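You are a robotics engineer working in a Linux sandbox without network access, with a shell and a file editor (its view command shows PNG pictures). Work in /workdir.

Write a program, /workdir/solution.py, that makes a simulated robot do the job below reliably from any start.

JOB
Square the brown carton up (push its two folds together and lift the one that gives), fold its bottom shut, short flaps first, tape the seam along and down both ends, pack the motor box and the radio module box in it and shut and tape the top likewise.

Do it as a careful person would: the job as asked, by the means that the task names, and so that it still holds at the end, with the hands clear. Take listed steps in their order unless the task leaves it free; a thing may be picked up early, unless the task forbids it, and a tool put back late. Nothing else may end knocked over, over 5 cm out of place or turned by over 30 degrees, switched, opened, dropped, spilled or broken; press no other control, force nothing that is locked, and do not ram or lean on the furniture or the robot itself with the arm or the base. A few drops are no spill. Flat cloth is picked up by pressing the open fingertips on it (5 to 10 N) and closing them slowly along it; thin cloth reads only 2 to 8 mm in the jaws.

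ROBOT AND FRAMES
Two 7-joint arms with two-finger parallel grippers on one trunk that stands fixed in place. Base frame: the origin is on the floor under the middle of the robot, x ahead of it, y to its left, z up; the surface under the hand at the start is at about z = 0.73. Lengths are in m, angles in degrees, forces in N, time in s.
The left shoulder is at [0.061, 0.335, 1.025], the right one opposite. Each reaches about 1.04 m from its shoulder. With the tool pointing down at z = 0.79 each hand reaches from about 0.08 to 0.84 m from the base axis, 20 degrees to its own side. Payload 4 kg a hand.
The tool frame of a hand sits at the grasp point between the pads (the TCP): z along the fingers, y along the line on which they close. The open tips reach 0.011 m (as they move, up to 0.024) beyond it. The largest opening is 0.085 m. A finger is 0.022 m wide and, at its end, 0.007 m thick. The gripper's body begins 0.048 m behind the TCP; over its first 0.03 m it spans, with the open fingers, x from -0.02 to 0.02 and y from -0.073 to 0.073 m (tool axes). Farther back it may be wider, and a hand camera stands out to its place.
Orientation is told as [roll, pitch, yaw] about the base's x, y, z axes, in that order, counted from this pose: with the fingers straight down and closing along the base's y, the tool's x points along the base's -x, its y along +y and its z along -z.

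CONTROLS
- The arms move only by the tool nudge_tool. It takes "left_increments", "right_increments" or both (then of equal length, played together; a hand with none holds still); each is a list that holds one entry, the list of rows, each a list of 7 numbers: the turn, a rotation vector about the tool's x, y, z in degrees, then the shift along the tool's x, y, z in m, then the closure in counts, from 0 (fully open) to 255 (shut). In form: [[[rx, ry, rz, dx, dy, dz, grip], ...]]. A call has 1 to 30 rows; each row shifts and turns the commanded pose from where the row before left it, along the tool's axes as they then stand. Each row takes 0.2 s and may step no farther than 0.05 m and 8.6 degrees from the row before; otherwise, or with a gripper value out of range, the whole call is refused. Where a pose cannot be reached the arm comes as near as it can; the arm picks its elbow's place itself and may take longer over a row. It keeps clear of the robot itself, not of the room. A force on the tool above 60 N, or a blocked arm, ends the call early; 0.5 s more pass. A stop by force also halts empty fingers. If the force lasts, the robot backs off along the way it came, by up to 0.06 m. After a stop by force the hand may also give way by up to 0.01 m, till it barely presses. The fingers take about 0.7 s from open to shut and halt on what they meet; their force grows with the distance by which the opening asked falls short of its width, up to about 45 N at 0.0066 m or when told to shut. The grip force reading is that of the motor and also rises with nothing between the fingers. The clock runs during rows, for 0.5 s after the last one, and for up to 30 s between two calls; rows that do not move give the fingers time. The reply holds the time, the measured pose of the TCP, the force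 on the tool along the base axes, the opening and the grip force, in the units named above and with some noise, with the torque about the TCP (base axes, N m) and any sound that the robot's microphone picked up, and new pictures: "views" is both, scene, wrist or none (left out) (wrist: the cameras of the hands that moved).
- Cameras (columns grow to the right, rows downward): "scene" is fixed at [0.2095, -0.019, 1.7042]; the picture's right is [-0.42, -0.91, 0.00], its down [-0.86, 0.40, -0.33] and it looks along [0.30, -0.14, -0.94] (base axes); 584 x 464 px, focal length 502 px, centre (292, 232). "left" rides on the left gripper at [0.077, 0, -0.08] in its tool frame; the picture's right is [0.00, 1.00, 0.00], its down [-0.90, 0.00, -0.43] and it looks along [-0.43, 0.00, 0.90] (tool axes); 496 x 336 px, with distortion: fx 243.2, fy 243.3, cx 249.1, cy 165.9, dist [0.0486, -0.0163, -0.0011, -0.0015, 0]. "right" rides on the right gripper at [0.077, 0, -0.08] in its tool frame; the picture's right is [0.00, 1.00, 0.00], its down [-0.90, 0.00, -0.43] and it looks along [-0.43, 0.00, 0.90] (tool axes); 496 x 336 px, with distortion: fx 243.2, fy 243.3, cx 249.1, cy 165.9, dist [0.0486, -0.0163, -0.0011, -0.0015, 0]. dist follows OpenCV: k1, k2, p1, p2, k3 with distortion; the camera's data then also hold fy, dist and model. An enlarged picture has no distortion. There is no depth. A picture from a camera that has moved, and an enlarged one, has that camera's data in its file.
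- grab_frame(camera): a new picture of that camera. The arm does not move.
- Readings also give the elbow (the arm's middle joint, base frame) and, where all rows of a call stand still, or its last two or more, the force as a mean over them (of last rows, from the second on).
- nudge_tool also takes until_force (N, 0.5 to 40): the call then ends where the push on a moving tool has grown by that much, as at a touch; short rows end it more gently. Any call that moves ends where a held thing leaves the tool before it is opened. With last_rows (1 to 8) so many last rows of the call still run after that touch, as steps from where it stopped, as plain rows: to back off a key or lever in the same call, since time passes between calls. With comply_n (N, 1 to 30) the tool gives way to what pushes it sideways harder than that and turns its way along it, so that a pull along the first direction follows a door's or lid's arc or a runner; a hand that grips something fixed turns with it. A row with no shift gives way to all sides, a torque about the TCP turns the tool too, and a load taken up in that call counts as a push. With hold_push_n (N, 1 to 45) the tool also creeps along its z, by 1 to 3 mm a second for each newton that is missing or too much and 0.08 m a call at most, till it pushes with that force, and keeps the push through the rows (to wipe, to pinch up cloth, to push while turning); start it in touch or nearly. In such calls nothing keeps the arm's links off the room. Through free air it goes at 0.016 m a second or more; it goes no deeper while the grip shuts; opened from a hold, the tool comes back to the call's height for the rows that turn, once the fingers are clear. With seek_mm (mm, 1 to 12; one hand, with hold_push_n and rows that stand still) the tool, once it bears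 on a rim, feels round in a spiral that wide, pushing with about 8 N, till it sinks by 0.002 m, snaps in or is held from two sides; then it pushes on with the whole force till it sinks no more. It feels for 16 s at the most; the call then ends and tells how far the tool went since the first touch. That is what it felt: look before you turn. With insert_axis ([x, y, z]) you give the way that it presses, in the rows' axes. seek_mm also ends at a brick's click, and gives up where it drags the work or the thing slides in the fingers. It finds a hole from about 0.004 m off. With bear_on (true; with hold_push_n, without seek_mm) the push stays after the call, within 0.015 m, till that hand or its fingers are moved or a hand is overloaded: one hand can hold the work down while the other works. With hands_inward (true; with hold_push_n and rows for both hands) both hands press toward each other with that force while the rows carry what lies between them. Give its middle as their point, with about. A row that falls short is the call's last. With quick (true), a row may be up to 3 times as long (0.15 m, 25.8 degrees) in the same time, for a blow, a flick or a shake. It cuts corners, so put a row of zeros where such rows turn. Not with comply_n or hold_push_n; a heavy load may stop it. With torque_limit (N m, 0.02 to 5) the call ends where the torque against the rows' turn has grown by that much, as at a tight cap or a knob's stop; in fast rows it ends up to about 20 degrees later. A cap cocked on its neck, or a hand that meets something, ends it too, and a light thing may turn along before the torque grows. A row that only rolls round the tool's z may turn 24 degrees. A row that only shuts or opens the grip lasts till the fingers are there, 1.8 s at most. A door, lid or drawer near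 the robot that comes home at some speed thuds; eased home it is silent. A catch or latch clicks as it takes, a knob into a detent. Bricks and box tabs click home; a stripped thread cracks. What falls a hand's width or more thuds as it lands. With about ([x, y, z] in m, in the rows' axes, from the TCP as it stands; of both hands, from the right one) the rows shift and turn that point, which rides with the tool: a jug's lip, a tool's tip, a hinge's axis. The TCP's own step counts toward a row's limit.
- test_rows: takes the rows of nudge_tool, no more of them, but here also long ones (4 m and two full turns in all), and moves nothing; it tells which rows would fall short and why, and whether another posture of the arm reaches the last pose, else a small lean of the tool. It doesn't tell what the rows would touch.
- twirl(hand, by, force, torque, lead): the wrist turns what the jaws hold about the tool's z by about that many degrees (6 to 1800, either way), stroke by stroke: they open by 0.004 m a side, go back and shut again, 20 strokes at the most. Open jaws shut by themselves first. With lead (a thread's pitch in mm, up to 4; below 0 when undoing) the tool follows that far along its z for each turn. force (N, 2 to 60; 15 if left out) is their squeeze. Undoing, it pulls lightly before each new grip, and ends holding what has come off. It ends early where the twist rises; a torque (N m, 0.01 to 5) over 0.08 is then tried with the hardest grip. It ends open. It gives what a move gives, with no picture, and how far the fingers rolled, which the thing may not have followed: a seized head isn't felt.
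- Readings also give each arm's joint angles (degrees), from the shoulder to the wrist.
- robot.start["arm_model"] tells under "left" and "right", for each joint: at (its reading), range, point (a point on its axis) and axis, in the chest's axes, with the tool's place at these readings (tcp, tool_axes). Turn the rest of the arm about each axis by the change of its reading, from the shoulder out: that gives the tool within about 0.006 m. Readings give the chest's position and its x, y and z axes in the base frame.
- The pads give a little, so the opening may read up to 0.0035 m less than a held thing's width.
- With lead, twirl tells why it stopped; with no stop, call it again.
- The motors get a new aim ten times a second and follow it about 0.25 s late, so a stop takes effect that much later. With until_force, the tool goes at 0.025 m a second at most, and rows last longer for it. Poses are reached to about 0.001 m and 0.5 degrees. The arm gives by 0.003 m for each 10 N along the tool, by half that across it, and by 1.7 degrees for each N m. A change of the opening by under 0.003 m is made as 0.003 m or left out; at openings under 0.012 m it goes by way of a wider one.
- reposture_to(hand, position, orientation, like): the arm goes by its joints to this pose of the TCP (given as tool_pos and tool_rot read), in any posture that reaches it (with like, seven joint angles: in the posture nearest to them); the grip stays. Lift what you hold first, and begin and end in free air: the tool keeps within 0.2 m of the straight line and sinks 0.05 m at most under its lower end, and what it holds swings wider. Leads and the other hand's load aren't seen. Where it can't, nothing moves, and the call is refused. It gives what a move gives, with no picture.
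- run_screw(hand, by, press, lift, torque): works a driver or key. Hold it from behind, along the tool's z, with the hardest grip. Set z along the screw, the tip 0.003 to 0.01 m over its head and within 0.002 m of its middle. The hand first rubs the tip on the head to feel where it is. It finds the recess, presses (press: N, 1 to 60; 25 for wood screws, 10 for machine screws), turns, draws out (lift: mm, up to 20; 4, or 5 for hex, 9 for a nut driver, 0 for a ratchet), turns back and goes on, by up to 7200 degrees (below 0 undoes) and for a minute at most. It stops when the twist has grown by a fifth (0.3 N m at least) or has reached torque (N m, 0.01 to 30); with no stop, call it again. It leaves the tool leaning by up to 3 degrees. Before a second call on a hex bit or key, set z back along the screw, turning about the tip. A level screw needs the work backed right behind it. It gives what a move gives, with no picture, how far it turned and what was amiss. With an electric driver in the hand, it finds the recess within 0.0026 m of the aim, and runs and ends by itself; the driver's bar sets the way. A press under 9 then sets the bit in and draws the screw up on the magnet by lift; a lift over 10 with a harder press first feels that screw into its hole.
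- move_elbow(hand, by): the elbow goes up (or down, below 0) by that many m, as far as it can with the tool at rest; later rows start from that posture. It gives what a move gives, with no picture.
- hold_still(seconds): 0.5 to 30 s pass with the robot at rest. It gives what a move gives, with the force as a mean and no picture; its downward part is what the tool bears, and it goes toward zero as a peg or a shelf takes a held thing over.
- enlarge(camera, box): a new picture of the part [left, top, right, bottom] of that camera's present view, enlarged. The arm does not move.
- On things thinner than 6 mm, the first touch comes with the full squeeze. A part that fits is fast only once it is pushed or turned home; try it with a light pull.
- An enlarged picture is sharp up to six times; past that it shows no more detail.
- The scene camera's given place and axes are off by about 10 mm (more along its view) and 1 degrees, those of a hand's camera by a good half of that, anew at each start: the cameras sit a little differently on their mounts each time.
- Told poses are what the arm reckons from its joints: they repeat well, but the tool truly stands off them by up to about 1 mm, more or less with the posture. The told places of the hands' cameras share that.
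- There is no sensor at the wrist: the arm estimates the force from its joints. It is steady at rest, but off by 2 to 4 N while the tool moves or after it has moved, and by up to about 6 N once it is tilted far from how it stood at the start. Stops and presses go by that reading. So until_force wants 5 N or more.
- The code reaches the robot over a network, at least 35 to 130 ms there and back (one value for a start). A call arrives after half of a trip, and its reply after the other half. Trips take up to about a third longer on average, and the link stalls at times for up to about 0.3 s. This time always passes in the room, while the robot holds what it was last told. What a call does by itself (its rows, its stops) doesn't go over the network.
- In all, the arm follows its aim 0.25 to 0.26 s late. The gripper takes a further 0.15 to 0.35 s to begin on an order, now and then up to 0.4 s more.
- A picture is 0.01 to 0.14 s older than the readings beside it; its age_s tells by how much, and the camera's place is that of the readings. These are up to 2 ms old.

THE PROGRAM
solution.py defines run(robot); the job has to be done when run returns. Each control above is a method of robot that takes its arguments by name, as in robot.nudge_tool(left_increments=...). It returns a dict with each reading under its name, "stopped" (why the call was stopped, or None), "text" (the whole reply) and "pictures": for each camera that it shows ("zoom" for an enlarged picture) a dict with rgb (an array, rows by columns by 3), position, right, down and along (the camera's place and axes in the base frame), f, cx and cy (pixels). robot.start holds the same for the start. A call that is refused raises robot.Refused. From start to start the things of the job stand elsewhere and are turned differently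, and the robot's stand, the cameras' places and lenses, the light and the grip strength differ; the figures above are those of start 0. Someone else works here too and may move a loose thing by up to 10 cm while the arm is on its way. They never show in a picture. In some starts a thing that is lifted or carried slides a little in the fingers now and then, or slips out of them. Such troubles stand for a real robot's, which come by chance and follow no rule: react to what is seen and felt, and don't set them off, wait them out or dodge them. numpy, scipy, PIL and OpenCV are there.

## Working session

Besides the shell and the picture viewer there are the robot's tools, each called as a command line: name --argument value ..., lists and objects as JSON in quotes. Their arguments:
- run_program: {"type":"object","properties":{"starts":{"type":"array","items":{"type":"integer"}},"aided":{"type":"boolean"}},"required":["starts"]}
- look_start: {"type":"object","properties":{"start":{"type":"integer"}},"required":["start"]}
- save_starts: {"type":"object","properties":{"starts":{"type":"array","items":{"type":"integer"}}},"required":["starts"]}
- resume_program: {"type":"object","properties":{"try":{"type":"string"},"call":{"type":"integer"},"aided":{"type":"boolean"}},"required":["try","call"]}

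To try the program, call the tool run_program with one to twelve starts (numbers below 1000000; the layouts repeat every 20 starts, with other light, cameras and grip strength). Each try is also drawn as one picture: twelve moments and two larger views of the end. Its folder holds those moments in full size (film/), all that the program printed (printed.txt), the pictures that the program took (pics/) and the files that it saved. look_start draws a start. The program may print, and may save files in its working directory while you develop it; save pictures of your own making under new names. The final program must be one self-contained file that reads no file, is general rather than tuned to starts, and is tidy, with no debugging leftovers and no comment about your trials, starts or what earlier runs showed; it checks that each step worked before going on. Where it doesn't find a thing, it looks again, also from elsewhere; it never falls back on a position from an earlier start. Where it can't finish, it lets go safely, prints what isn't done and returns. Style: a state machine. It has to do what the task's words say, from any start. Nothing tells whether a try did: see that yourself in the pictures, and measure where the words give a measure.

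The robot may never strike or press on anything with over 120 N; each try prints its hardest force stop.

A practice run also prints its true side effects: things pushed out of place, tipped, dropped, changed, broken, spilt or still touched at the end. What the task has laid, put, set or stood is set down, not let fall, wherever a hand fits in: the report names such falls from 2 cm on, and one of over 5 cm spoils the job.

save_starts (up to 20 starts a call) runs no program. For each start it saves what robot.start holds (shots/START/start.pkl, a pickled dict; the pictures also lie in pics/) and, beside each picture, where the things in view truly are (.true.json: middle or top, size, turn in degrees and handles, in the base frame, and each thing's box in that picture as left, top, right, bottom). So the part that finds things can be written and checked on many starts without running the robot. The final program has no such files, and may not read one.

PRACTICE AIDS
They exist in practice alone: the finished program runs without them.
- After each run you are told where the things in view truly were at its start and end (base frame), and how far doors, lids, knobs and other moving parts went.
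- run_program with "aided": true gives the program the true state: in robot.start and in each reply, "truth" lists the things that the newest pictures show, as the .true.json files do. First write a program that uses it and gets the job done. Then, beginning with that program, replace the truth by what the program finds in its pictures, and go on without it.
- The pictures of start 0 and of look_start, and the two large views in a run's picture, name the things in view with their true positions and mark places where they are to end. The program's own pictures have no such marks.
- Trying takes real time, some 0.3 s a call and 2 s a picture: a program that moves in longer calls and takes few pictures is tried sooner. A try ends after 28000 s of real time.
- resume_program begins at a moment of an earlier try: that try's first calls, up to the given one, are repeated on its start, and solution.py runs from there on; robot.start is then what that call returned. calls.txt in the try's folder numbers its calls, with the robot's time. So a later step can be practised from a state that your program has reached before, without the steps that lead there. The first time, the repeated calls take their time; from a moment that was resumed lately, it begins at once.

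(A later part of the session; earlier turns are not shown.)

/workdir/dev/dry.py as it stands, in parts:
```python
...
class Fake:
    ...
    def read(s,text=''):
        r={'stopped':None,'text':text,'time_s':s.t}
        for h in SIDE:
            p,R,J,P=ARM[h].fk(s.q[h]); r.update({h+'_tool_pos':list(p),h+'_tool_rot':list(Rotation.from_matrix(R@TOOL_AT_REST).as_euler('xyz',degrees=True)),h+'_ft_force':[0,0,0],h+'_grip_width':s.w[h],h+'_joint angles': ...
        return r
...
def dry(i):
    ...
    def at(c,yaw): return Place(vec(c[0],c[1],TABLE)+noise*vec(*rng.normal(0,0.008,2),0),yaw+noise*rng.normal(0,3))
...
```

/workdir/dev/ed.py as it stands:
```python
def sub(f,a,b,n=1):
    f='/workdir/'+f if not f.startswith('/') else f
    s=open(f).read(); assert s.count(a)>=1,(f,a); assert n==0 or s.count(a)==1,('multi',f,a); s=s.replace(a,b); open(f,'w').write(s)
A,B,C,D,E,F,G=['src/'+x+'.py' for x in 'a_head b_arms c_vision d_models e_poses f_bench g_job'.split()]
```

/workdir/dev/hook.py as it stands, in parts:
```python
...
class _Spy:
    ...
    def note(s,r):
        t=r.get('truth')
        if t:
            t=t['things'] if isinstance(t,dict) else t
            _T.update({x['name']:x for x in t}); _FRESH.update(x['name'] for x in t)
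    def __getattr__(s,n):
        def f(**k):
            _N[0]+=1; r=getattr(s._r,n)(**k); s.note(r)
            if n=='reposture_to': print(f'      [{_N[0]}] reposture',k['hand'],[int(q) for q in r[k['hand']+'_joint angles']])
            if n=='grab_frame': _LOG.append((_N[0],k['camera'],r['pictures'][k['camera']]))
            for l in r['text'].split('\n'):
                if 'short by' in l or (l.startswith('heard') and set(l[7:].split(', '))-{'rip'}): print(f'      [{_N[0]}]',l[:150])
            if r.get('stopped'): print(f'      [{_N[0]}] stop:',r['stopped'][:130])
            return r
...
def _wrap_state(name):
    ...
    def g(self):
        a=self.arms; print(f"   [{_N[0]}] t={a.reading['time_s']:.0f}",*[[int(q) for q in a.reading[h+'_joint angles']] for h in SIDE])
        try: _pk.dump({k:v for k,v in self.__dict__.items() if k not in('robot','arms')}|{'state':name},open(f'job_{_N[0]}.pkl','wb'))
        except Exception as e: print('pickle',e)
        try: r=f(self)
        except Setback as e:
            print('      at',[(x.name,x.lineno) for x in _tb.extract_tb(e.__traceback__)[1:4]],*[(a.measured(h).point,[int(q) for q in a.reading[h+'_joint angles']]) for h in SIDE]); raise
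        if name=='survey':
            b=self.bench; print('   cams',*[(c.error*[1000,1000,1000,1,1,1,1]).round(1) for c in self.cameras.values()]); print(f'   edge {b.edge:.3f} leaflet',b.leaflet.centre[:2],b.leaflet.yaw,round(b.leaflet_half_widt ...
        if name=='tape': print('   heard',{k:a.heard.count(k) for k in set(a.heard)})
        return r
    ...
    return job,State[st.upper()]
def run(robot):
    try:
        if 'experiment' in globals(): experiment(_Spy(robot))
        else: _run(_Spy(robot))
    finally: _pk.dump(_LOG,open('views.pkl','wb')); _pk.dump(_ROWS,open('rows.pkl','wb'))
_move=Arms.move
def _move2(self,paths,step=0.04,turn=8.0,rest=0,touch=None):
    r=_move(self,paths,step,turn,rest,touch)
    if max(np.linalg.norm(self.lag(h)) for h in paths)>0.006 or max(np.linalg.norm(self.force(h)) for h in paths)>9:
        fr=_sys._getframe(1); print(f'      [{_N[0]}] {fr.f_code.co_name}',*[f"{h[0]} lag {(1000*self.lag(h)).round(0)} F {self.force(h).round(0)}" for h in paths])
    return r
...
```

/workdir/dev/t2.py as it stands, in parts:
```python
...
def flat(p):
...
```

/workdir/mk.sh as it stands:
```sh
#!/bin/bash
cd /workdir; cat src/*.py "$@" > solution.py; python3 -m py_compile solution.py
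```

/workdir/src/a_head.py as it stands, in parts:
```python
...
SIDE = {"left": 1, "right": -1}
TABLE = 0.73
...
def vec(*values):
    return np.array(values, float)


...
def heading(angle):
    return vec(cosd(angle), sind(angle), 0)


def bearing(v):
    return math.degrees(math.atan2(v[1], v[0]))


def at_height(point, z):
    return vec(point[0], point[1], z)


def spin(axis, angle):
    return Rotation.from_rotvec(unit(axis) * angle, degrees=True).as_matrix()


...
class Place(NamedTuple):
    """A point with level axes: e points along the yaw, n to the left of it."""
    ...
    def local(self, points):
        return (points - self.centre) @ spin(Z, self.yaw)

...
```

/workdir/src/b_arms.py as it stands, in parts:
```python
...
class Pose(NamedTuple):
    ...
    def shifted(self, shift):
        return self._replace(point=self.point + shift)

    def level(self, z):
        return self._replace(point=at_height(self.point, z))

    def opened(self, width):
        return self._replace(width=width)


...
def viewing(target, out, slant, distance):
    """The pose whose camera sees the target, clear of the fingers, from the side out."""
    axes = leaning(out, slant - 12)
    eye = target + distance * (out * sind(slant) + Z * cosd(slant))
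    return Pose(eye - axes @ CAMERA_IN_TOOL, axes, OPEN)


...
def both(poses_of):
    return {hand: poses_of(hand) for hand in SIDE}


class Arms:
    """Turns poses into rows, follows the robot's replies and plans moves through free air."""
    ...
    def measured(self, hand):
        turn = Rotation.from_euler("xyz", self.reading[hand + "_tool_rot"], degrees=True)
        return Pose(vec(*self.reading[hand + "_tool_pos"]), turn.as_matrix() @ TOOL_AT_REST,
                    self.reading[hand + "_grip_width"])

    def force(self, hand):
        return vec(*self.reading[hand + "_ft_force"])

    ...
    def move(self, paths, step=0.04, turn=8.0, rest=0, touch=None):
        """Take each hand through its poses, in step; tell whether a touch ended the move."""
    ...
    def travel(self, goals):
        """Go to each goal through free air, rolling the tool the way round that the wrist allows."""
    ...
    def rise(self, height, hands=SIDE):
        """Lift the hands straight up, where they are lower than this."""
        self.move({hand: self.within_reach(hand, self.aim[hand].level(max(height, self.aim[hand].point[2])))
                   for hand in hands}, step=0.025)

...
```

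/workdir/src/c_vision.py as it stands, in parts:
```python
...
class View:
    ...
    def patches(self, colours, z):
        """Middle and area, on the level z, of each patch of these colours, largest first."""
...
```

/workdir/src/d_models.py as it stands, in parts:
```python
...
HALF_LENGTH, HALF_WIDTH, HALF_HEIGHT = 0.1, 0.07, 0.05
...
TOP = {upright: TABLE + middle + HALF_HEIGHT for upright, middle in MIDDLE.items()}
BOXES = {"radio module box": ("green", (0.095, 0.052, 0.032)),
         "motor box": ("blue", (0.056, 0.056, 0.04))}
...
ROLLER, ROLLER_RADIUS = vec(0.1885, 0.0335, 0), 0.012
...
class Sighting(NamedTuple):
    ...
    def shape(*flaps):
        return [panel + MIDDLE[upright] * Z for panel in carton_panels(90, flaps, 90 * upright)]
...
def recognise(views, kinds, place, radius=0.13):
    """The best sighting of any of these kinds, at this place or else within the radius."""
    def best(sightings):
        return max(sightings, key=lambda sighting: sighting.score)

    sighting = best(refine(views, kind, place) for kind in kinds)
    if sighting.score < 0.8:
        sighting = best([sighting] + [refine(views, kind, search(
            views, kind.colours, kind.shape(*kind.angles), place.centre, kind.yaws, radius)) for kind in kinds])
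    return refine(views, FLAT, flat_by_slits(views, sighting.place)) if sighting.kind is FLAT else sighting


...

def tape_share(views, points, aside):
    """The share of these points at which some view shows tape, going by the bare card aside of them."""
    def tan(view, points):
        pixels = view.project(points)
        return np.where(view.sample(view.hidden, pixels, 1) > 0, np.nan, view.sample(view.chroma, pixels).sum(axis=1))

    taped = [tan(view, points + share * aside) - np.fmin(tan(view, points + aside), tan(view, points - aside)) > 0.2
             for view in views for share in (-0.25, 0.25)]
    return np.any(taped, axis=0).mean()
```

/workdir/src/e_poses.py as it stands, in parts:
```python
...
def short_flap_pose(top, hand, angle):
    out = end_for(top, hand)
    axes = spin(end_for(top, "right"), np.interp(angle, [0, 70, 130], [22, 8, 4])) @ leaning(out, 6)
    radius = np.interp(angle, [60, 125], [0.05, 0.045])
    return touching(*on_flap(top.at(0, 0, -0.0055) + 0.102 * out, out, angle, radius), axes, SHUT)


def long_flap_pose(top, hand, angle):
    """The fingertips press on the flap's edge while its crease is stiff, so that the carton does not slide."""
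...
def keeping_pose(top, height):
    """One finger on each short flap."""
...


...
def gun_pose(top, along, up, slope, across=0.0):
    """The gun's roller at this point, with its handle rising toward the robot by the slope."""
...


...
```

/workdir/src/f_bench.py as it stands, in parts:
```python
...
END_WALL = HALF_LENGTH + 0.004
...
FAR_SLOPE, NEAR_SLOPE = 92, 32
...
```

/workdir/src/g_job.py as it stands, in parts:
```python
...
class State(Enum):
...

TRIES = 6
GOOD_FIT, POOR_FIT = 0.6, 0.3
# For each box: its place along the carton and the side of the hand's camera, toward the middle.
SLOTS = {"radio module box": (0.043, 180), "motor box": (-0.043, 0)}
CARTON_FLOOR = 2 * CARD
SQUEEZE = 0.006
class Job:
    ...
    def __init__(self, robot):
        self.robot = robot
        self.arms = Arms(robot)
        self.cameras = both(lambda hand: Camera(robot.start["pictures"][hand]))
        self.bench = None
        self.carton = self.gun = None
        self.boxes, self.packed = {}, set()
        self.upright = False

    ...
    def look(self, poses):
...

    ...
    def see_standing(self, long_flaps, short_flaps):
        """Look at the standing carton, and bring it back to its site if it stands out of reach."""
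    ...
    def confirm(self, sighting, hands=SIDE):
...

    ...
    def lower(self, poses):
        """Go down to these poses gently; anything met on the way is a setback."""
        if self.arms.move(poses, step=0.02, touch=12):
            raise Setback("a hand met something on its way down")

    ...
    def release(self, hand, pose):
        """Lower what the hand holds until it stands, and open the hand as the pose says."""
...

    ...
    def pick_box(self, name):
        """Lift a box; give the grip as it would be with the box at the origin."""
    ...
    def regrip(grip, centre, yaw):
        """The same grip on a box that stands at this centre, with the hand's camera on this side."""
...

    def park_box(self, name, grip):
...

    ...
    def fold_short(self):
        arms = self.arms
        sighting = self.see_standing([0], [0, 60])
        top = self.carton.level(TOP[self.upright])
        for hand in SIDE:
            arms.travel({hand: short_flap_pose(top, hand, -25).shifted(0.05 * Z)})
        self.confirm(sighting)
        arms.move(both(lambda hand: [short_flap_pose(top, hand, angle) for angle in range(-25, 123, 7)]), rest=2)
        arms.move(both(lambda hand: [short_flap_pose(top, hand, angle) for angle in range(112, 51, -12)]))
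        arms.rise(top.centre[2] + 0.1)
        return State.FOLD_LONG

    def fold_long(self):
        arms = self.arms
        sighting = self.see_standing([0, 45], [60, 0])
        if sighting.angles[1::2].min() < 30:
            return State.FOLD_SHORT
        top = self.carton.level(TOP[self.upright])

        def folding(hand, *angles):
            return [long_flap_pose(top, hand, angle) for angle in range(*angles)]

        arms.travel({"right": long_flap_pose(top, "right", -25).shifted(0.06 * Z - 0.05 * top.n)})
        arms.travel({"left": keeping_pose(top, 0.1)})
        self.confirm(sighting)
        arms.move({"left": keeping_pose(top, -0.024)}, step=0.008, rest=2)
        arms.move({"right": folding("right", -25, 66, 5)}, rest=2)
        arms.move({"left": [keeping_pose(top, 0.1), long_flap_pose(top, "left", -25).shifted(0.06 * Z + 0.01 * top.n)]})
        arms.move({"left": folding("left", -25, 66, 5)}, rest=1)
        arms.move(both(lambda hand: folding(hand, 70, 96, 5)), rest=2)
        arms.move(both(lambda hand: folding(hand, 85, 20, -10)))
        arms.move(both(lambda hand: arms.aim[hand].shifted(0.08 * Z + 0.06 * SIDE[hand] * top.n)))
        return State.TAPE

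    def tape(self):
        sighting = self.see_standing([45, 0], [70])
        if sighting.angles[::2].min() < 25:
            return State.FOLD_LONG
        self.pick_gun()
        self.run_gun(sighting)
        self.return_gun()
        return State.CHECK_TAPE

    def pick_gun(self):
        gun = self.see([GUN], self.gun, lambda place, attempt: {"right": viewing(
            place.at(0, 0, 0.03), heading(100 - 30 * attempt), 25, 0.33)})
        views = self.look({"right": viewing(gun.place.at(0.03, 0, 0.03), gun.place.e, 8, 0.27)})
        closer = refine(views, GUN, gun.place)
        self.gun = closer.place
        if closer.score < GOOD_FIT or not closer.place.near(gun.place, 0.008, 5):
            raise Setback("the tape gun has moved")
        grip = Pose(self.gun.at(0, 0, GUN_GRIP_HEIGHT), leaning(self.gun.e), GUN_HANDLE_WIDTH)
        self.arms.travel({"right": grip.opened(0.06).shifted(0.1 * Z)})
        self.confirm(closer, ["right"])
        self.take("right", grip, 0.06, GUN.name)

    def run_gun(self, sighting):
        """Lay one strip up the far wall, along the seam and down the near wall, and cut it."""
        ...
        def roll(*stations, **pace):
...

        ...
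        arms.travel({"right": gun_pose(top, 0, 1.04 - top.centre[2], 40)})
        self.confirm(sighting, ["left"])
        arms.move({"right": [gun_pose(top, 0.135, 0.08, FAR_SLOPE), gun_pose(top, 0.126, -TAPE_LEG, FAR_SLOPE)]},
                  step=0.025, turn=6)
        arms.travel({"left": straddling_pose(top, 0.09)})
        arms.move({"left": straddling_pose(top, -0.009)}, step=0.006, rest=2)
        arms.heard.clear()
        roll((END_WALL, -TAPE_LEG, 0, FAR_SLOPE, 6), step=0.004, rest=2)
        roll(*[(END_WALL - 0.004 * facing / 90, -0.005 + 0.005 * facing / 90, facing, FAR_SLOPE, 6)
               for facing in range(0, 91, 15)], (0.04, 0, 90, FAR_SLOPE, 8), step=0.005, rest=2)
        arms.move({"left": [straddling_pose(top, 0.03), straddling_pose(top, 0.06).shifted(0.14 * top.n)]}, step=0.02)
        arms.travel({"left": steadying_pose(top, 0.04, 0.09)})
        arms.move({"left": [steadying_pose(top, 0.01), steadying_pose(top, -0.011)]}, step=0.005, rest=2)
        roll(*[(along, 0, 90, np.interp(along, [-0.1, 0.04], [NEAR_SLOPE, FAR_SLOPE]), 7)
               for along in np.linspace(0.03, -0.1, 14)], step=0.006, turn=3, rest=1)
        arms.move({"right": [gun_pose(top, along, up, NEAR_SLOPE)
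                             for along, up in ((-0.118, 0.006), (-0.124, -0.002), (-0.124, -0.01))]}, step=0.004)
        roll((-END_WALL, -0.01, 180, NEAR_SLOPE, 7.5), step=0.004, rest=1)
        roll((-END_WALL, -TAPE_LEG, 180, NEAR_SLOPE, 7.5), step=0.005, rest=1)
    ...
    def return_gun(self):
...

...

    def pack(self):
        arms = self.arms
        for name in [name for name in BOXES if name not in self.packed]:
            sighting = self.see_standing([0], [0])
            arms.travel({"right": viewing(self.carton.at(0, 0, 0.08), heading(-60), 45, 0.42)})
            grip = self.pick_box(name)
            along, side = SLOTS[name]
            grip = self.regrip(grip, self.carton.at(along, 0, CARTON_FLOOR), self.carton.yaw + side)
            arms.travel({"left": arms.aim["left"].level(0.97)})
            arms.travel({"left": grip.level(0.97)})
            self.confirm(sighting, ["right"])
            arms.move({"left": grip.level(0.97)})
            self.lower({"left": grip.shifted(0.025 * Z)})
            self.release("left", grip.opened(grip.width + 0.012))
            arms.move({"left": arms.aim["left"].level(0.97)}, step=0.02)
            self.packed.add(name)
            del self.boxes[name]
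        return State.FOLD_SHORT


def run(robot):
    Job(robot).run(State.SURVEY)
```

```bash
cd /workdir; python3 - <<'E'
exec(open('/workdir/dev/ed.py').read())
s=open(G).read()
i=s.index('    def fold_long(self):'); j=s.index('    def pick_gun(self):')
s=s[:i]+'''    def fold_long(self):
        """Fold one long flap while the short ones are kept down, then the other, and press both flat."""
        arms = self.arms
        sighting = self.see_standing([0, 45], [60, 0])
        if sighting.angles[1::2].min() < 30:
            return State.FOLD_SHORT
        top = self.carton.level(TOP[self.upright])
        angles = {"right": sighting.angles[0], "left": sighting.angles[2]}
        start = both(lambda hand: long_flap_pose(top, hand, angles[hand]))

        def folding(hand, *span):
            return [long_flap_pose(top, hand, angle) for angle in np.linspace(*span)]

        def fold(hand):
            arms.move({hand: start[hand].shifted(0.05 * Z)})
            self.lower({hand: start[hand].shifted(0.014 * Z)})
            arms.move({hand: folding(hand, angles[hand], 68, 16)}, step=0.005, rest=1)

        arms.travel({"right": start["right"].shifted(0.06 * Z - 0.05 * top.n)})
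        arms.travel({"left": keeping_pose(top, 0.11)})
        self.confirm(sighting)
        if max(angles.values()) < FOLDED:
            self.lower({"left": keeping_pose(top, -0.024)})
            fold("right")
            arms.move({"left": keeping_pose(top, 0.11)})
            fold("left")
        else:
            for hand in sorted(SIDE, key=angles.get, reverse=True):
                fold(hand)
        arms.move(both(lambda hand: folding(hand, 70, 95, 6)), rest=2)
        arms.move(both(lambda hand: folding(hand, 85, 45, 5)))
        arms.move(both(lambda hand: arms.aim[hand].shifted(0.1 * Z + 0.04 * SIDE[hand] * top.n)))
        return State.TAPE

    def tape(self):
        sighting = self.see_standing([45, 90, 0], [70])
        if sighting.angles[::2].min() < FOLDED:
            return State.FOLD_LONG
        self.pick_gun()
        self.run_gun(sighting)
        self.return_gun()
        return State.CHECK_TAPE

'''+s[j:]
open(G,'w').write(s)
sub(G,'GOOD_FIT, POOR_FIT = 0.6, 0.3\n','GOOD_FIT, POOR_FIT = 0.6, 0.3\nFOLDED = 25  # a flap that springs back to less than this has not been folded\n')
sub(G,'sighting.angles[1::2].min() < 30','sighting.angles[1::2].min() < FOLDED')
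sub(G,'''        roll(*[(END_WALL - 0.004 * facing / 90, -0.005 + 0.005 * facing / 90, facing, FAR_SLOPE, 6)
               for facing in range(0, 91, 15)], (0.04, 0, 90, FAR_SLOPE, 8), step=0.005, rest=2)
''','''        roll((END_WALL, -0.005, 0, FAR_SLOPE, 6), (END_WALL, -0.003, 30, FAR_SLOPE, 4), step=0.005)
        arms.move({"right": [gun_pose(top, 0.108, 0.012, FAR_SLOPE), gun_pose(top, 0.094, 0.0135, FAR_SLOPE)]},
                  step=0.005)
        roll((0.089, 0, 90, FAR_SLOPE, 8), (0.04, 0, 90, FAR_SLOPE, 8), step=0.005, rest=2)
''')
sub(C,'''kind.shape(*kind.angles), place.centre, kind.yaws, radius)) for kind in kinds])''','''kind.shape(*kind.angles), place.centre, kind.yaws, radius)) for kind in kinds[:3]])''') if 0 else sub(D,'kind.yaws, radius)) for kind in kinds])','kind.yaws, radius)) for kind in kinds[:3]])')
E
cat dev/dry.py | head -150; cat dev/all.sh
```

```text
"""kinematic dry run: python3 dev/dry.py [-v] [-r seed] layouts..."""
import sys,io,contextlib,inspect,warnings; warnings.simplefilter("ignore")
_argv=sys.argv[1:]; sys.argv=sys.argv[:1]
exec(open('/workdir/dev/ik.py').read().split("if __name__")[0])
VERB='-v' in _argv; SEED=int(_argv[_argv.index('-r')+1]) if '-r' in _argv else None
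def truth(i):
    T={}
    for f in glob.glob(f'/workdir/shots/{i}/pics/*.true.json'):
        for t in json.load(open(f))['things']:
            if t['name']=='folded orange t-shirt' and t['centre'][2]<0.75: continue
            T[t['name']]=t
    for f in glob.glob(f'/workdir/runs/04[45]_start{i}/log.pkl'):
        for x in pickle.load(open(f,'rb')):
            for t in things(x[3] or []):
                if t['name']=='folded orange t-shirt' and t['centre'][2]<0.75: continue
                T.setdefault(t['name'],t)
    return T
def seg(a,b,n): return a+np.linspace(0,1,n)[:,None]*(b-a)
def body(h,q,gun):
    tcp,R,J,P=ARM[h].fk(q); pose=Pose(tcp,R,0)
    links=np.vstack([np.column_stack([seg(P[1],P[3],8),np.full(8,0.05)]),np.column_stack([seg(P[3],P[5],7),np.full(7,0.045)]),np.column_stack([seg(P[5],tcp-0.13*R[:,2],4),np.full(4,0.045)])])
    hand=balls_of(pose,np.array([(0,0,0,0.02),(0,0.045,-0.06,0.022),(0,-0.045,-0.06,0.022),(0.077,0,-0.08,0.025)]))
    if gun: hand=np.vstack([hand,balls_of(pose,np.array([(*ROLL,0.05),(*ROLLER,0.02)]))])
    return links,hand
class Fake:
    class Refused(Exception): pass
    def __init__(s,i):
        s.start=FakeRobot(i).start; s.q={h:vec(*s.start[h+'_joint angles']) for h in SIDE}; s.cmd={h:ARM[h].fk(s.q[h])[:2] for h in SIDE}; s.w={h:OPEN for h in SIDE}; s.t=0; s.notes={}; s.job=None; s.calls=0
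        s.start=dict(s.start,**s.read()); s.hold=None
    def read(s,text=''):
        r={'stopped':None,'text':text,'time_s':s.t}
        for h in SIDE:
            p,R,J,P=ARM[h].fk(s.q[h]); r.update({h+'_tool_pos':list(p),h+'_tool_rot':list(Rotation.from_matrix(R@TOOL_AT_REST).as_euler('xyz',degrees=True)),h+'_ft_force':[0,0,0],h+'_grip_width':s.w[h],h+'_joint angles':list(s.q[h]),h+'_elbow':list(P[3])})
        return r
    def where(s):
        f=sys._getframe(); out=[]
        while f:
            if 'g_job' in f.f_code.co_filename and f.f_code.co_name not in('run','<lambda>','see','look','see_carton'): out.append(f'{f.f_code.co_name}:{f.f_lineno}')
            if f.f_code.co_name=='travel': out.append('T')
            f=f.f_back
        return ('U.' if s.job.upright else '')+'/'.join(out[::-1])
    def note(s,w,what,v,worse=min):
        k=(w,what); s.notes[k]=worse(s.notes.get(k,v),v)
    def check(s,w,hands):
        B={h:body(h,s.q[h],h=='right' and h in s.job.arms.carrying) for h in SIDE}; A={h:np.vstack(B[h]) for h in SIDE}
        d=(np.linalg.norm(A['left'][:,None,:3]-A['right'][None,:,:3],axis=2)-A['left'][:,3:]-A['right'][:,3]).min()
        if d<0.015: s.note(w,'arms',round(d*1000))
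        for h in hands:
            q=s.q[h]; L,H=B[h]; n=h[0]
            if q[5]<5: s.note(w,n+'J6',round(q[5]))
            if q[5]>116.5: s.note(w,n+'J6hi',round(q[5]),max)
            if q[3]<12: s.note(w,n+'J4lo',round(q[3]))
            if q[3]>144: s.note(w,n+'J4hi',round(q[3]),max)
            if q[1]<-10: s.note(w,n+'J2',round(q[1]))
            for j in(0,2,4,6):
                if abs(q[j])>(168 if j>2 else 125): s.note(w,f'{n}J{j+1}',round(abs(q[j])),max)
            if L[7,2]<0.98: s.note(w,n+'elbow',round(L[7,2],2))
            d=(L[:,2]-L[:,3]).min()-TABLE
            if d<0.02: s.note(w,n+'table',round(d*1000))
            d=(A[h][:,1]-A[h][:,3]).min()-s.wall
            if d<0.02: s.note(w,n+'wall',round(d*1000))
            d=s.bench.clearance(A[h])
            if d<0.005: s.note(w,n+'leaf/cloth',round(d*1000))
            for name,(pl,half) in s.obstacles().items():
                C=A[h] if '/T' in w else np.vstack([L,H[3:4]]) if name=='carton' else L
                d=(np.linalg.norm(np.maximum(np.abs(pl.local(C[:,:3]))-half,0),axis=1)-C[:,3]).min()
                if d<0.0 and not (name=='carton' and 'pack' in w and h=='left' and '/T' not in w): s.note(w,n+name,round(d*1000))
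    def obstacles(s):
        o={}; j=s.job
        if s.height: o['carton']=(j.carton.level(TABLE),vec(*s.height))
        if j.gun is not None and 'right' not in j.arms.carrying: o['gun']=(Place(j.gun.at(0.045,0),j.gun.yaw),vec(0.155,0.06,0.058))
        if 'left' not in j.arms.carrying:
            for n,p in j.boxes.items(): o[n[:5]]=(p,vec(*BOXES[n][1])*[0.5,0.5,1])
        return o
    def nudge_tool(s,until_force=None,**k):
        rows={h[:-11]:v[0] for h,v in k.items()}; w=s.where(); text=''; s.calls+=1
        for i in range(len(next(iter(rows.values())))):
            for h,rr in rows.items():
                r=vec(*rr[i]); assert np.linalg.norm(r[:3])<=8.6 and np.linalg.norm(r[3:6])<=0.05,(w,r)
                p,R=s.cmd[h]; new=(p+R@r[3:6],turned(R,r[:3]))
                if np.abs(r[:6]).max()>1e-9: s.q[h]=follow(h,s.q[h],s.cmd[h],[new],sub=2 if min(abs(s.q[h][5]),s.q[h][3])<25 else 1)
                s.cmd[h]=new; s.w[h]=OPEN*(1-r[6]/255); t,Rt,_,_=ARM[h].fk(s.q[h])
                e=np.linalg.norm(t-new[0]); a=np.linalg.norm(turn_between(Rt,new[1]))
                if e>0.002 or a>1.5: s.note(w,h[0]+'SHORT',round(max(e*1000,a)),max)
            s.t+=0.2; s.check(w,rows)
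        s.t+=0.6
        if VERB: print(f'{w:60s}',*[f"{h[0]}{[int(x) for x in s.q[h]]}" for h in rows],file=sys.stderr)
        r=s.read(text); f=sys._getframe()
        while f:
            if f.f_code.co_name=='take': r[f.f_locals['hand']+'_grip_width']=f.f_locals['grip'].width
            f=f.f_back
        return r
    def move_elbow(s,hand,by):
        q=s.q[hand]; z0=ARM[hand].fk(q)[3][3,2]; w=s.where()
        for _ in range(300):
            t,R,J,P=ARM[hand].fk(q); n=np.linalg.svd(J)[2][-1]; dz=ARM[hand].fk(q+n)[3][3,2]-P[3,2]
            q2=ARM[hand].solve(q+1.5*n*np.sign(dz*by),*s.cmd[hand]); z=ARM[hand].fk(q2)[3][3,2]
            if (z-P[3,2])*np.sign(by)<2e-5 or abs(z-z0)>abs(by): break
            q=s.q[hand]=q2; s.check(w,[hand])
        s.t+=3; s.calls+=1
        if VERB: print(f'{w:60s} elbow',hand[0],[int(x) for x in q],file=sys.stderr)
        return s.read()
    def reposture_to(s,hand,position,orientation,like):
        R=Rotation.from_euler('xyz',orientation,degrees=True).as_matrix()@TOOL_AT_REST; q0=s.q[hand]; p0=s.cmd[hand][0]; w=s.where(); p=vec(*position)
        q=ARM[hand].solve(vec(*like),p,R,it=30); s.cmd[hand]=(p,R); dev=0
        for u in np.linspace(0,1,20):
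            s.q[hand]=q0+u*(q-q0); t=ARM[hand].fk(s.q[hand])[0]; dev=max(dev,np.linalg.norm(seg(p0,p,20)-t,axis=1).min())
        s.note(w,hand[0]+'REPOSTURE',round(dev,2),max); s.t+=4
        return s.read()
def dry(i):
    global recognise,refine,spot,still_there,flat_by_slits,tape_share,Bench
    T=truth(i); rb=Fake(i); job=rb.job=Job(rb); rng=np.random.default_rng(SEED and SEED*100+i); noise=0 if SEED is None else 1
    ts=T.get('folded orange t-shirt',{'centre':[0.44,0.27,0]})['centre']; rb.wall=ts[1]-1.06; rb.height=None
    def at(c,yaw): return Place(vec(c[0],c[1],TABLE)+noise*vec(*rng.normal(0,0.008,2),0),yaw+noise*rng.normal(0,3))
    t=T['brown carton']; P={FLAT.name:at(vec(*t['centre'])+0.07*heading(t['yaw']),t['yaw'])}
    for n in BOXES: P[n]=at(T[n]['centre'],T[n]['yaw'])
    t=T.get('red tape gun',{'centre':[ts[0]+0.05,ts[1]-0.87,0],'yaw':10}); P[GUN.name]=at(vec(*t['centre'])+spin(Z,t['yaw'])@vec(-0.047,-0.017,0),t['yaw'])
    t=T.get('carton leaflet',{'centre':[ts[0]+0.32,ts[1]-0.55,0],'yaw':-90}); lf=Place(at_height(vec(*t['centre'])-0.0975*heading(t['yaw']+90),TABLE),t['yaw']+90)
    B=globals().setdefault('_Bench',Bench)
    class Bench(B):
        _find_edge=staticmethod(lambda v: ts[0]-0.2); _find_leaflet=staticmethod(lambda v:(lf,0.22))
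        _find_cloth=staticmethod(lambda v,c: np.array([[ts[0]-0.115,ts[1]-0.125],[ts[0]+0.105,ts[1]+0.38]]))
    rb.bench=Bench([],job.arms.shoulder,P[FLAT.name],Place(P[GUN.name].at(0.035,0.017),0))
    job.snap=lambda hands=SIDE: [None for h in hands]
    def recognise(views,kinds,place,radius=0):
        k=kinds[0]
        if k.name in P: place=P.pop(k.name) if k is not FLAT and job.bench else P[k.name] if not job.bench else place
        if 'carton' in k.name:
            rb.height=None if k is FLAT else (0.12,0.0735,0.207) if k is TUBE else (0.1035,0.0735,TOP[job.upright]-TABLE+0.071*cosd(min(k.angles)))
            if k is not FLAT: place=Place(place.centre+noise*vec(*rng.normal(0,0.004,2),0),place.yaw+noise*rng.normal(0,1))
        return Sighting(k,place,vec(*k.angles),1)
    refine=lambda views,kind,place,calibrate=False: Sighting(kind,place,vec(*kind.angles),1)
    spot=lambda views,kind: Place(P[kind.name].at(0.035,0.017),P[kind.name].yaw) if kind is GUN else P[kind.name]; still_there=lambda *a: True; flat_by_slits=lambda v,p: p; tape_share=lambda *a: 1.0
    for name,val in globals().get('STUBS',{}).items(): setattr(job,name,val)
    cc=job.carry_carton
    def carry(*a,**k):
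        h,rb.height=rb.height,None; cc(*a,**k)
    job.carry_carton=carry
    out=io.StringIO()
    with contextlib.redirect_stdout(out): job.run(State.SURVEY)
    b=rb.bench; lines=out.getvalue().split('\n')
    print(f'== {i}: site {b.site.centre[:2]} {b.site.yaw} m={b.margin(b.site):.3f} flat {b.flat_place.centre[:2]} t={rb.t:.0f} calls={rb.calls}',[l for l in lines if 'setback' in l or 'not done' in l][:3])
    by={}
    for (w,what),v in rb.notes.items(): by.setdefault(w,[]).append(f'{what}={v}')
    for w,v in by.items(): print('    ',w,*v)
if __name__=='__main__':
    for i in [int(a) for k,a in enumerate(_argv) if a.isdigit() and _argv[k-1]!='-r']: dry(i)
cd /workdir; (python3 dev/dry.py -r $1 0 1 2 3 4 5 6 7 8 9 > /tmp/a.txt &  python3 dev/dry.py -r $1 10 11 12 13 14 15 16 17 18 19 > /tmp/b.txt; wait); cat /tmp/a.txt /tmp/b.txt | grep -v 'T rJ6hi=117$' | sed 's/: site.*calls=[0-9]* \[\]//' | cut -c1-150 | awk '/^==/{h=$0;if(length($0)>8){print;h=""};next}{if(h)print h;h="";print}'
```

```bash
cd /workdir; python3 - <<'E'
exec(open('/workdir/dev/ed.py').read())
s=open(G).read()
i=s.index('    def pack(self):'); j=s.index('def run(robot):')
s=s[:i]+'''    def pack(self):
        """Look what the carton holds, and set the next box down in its free half."""
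        arms = self.arms
        sighting = self.see_standing([0], [0])
        arms.travel({"right": viewing(self.carton.at(0, 0, 0.08), heading(-60), 45, 0.42)})
        inside = contents(self.look({"left": viewing(self.carton.at(0, 0, 0.04), self.carton.n, 5, 0.33)}), self.carton)
        outside = [name for name in BOXES if name not in inside]
        if not outside:
            return State.FOLD_SHORT
        name = outside[0]
        grip = self.pick_box(name)
        if grip.axes[2, 2] > -0.99:
            self.park_box(name, grip)
            return State.PACK
        end = -1 if sum(inside.values()) > 0 else 1
        grip = self.regrip(grip, self.carton.at(end * SLOT, 0, CARTON_FLOOR), bearing(-end * self.carton.e))
        arms.travel({"left": arms.aim["left"].level(0.97)})
        arms.travel({"left": grip.level(0.97)})
        self.confirm(sighting, ["right"])
        arms.move({"left": grip.level(0.97)})
        self.lower({"left": grip.shifted(0.025 * Z)})
        self.release("left", grip.opened(grip.width + 0.012))
        self.boxes[name] = Place(at_height(grip.point, TABLE), self.carton.yaw)
        arms.move({"left": arms.aim["left"].level(0.97)}, step=0.02)
        return State.PACK


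'''+s[j:]
open(G,'w').write(s)
sub(G,'''# For each box: its place along the carton and the side of the hand's camera, toward the middle.
SLOTS = {"radio module box": (0.043, 180), "motor box": (-0.043, 0)}
''','''SLOT = 0.043  # from the carton's middle to the place of a box in it
''')
sub(G,'self.boxes, self.packed = {}, set()','self.boxes = {}')
sub(G,'TRIES = 6','TRIES = 8')
sub(G,'''for angle in range(-25, 123, 7)]), rest=2)
        arms.move(both(lambda hand: [short_flap_pose(top, hand, angle) for angle in range(112, 51, -12)]))
''','''for angle in range(-25, 123, 7)]), rest=2, touch=15)
        arms.move(both(lambda hand: [short_flap_pose(top, hand, angle) for angle in range(112, 51, -12)]))
''') if 0 else None
sub(D,'''def tape_share(''','''def contents(views, carton):
    """For each box that the views show in the open carton, its place along it."""
    places = {name: carton.local(patch.middle) for name, (colour, _) in BOXES.items() for view in views
              for patch in view.patches((colour,), TABLE + 0.04)[:1] if patch.area > 0.0008}
    return {name: along for name, (along, across, _) in places.items()
            if abs(along) < HALF_LENGTH and abs(across) < HALF_WIDTH}


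def tape_share(''')
sub(G,'''        for hand in SIDE:
            arms.travel({hand: short_flap_pose(top, hand, -25).shifted(0.05 * Z)})
        self.confirm(sighting)
        arms.move(both(lambda hand: [short_flap_pose(top, hand, angle) for angle in range(-25, 123, 7)]), rest=2)
        arms.move(both(lambda hand: [short_flap_pose(top, hand, angle) for angle in range(112, 51, -12)]))
        arms.rise(top.centre[2] + 0.1)
''','''
        def folding(*span):
            return both(lambda hand: [short_flap_pose(top, hand, angle) for angle in range(*span)])

        for hand in SIDE:
            arms.travel({hand: short_flap_pose(top, hand, -25).shifted(0.05 * Z)})
        self.confirm(sighting)
        self.lower(folding(-25, 88, 7))
        arms.move(folding(94, 123, 7), rest=2, touch=12)
        arms.move(folding(100, 51, -12))
        arms.rise(top.centre[2] + 0.1)
''')
sub('dev/dry.py','global recognise,','global contents,recognise,')
sub('dev/dry.py',"    for name,val in globals().get('STUBS'","""    contents=lambda views,c: {n:c.local(p.centre)[0] for n,p in job.boxes.items() if np.linalg.norm(c.local(p.centre)[:2])<0.07}
    for name,val in globals().get('STUBS'""")
sub('dev/dry.py',"[l for l in lines if 'setback' in l or 'not done' in l][:3])","[l for l in lines if 'setback' in l or 'not done' in l][:3]+['repark']*(lines.count('pack the boxes')-3))")
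sub('dev/dry.py',"for n,p in j.boxes.items(): o[","for n,p in j.boxes.items():\n                if np.linalg.norm((p.centre-j.carton.centre)[:2])>0.07: o[")
E
bash dev/all.sh 1
```

```text
== 1
     turn:452/carry_carton:165 lJ4hi=145
     turn:452/carry_carton:175 lJ4hi=144
== 3
     U.tape:376/run_gun:405 rleaf/cloth=-2
     U.tape:376/run_gun:410/roll:399 rleaf/cloth=1
== 7
     turn:452/carry_carton:172 lleaf/cloth=2
     turn:452/carry_carton:174 lleaf/cloth=2
```

```bash
cd /workdir; python3 - <<'E'
exec(open('/workdir/dev/ed.py').read())
sub(G,'step=0.02, touch=12)','step=0.02, touch=14)')
H='dev/hook.py'
sub(H,'''def run(robot):
    try:
''','''class _Abort(BaseException): pass
_SETBACKS=[0]; _MAXSET=6
def run(robot):
    out=_sys.stdout; _sys.stdout=open('log.txt','w',buffering=1)
    try:
''')
sub(H,'''    finally: _pk.dump(_LOG''','''    except _Abort: print('ABORTED')
    except Exception: _tb.print_exc(file=_sys.stdout); print('CRASH',file=out)
    finally: _sys.stdout=out; _pk.dump(_LOG''')
sub(H,'''        except Setback as e:
            print('      at',''','''        except Setback as e:
            _SETBACKS[0]+=1
            if _SETBACKS[0]>=_MAXSET: print('setback',e); raise _Abort()
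            print('      at',''')
sub(H,'''            _N[0]+=1; r=getattr(s._r,n)(**k); s.note(r)
''','''            _N[0]+=1; r=getattr(s._r,n)(**k); s.note(r)
            if r.get('time_s',0)>1700: raise _Abort()
''')
s=open(H).read()
s+='''_rp=rolling_pose
_move3=Arms.move
def _move4(self,paths,step=0.04,turn=8.0,rest=0,touch=None):
    n=len(self.heard); r=_move3(self,paths,step,turn,rest,touch); fr=_sys._getframe(1)
    if fr.f_code.co_name in('roll','run_gun'):
        top=fr.f_locals['top']; B=spin(Z,top.yaw); m=self.measured('right'); roller=top.local(m.point+m.axes@ROLLER)
        print(f'        [{_N[0]}] roller',(1000*roller).round(),round(math.degrees(math.atan2(-m.axes[2,0],m.axes[:,0]@top.e))),'FR',(self.force('right')@B).round(1),'FL',(self.force('left')@B).round(1),'w',m.width,' '.join(self.heard[n:]))
    return r
Arms.move=_move4
'''
s=s.replace("fr=_sys._getframe(1); print(f'      [{_N[0]}] {fr.f_code.co_name}'","fr=_sys._getframe(2); print(f'      [{_N[0]}] {fr.f_code.co_name}'")
s=s.replace('''_contents''','')
s+='''_cont=contents
def contents(views,carton):
    r=_cont(views,carton); print('   inside',r,{n:(1000*carton.local(vec(*_T[n]['centre']))).round() for n in BOXES if n in _T}); return r
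'''
open(H,'w').write(s)
E
./mk.sh dev/hook.py
```

```text
(no output)
```

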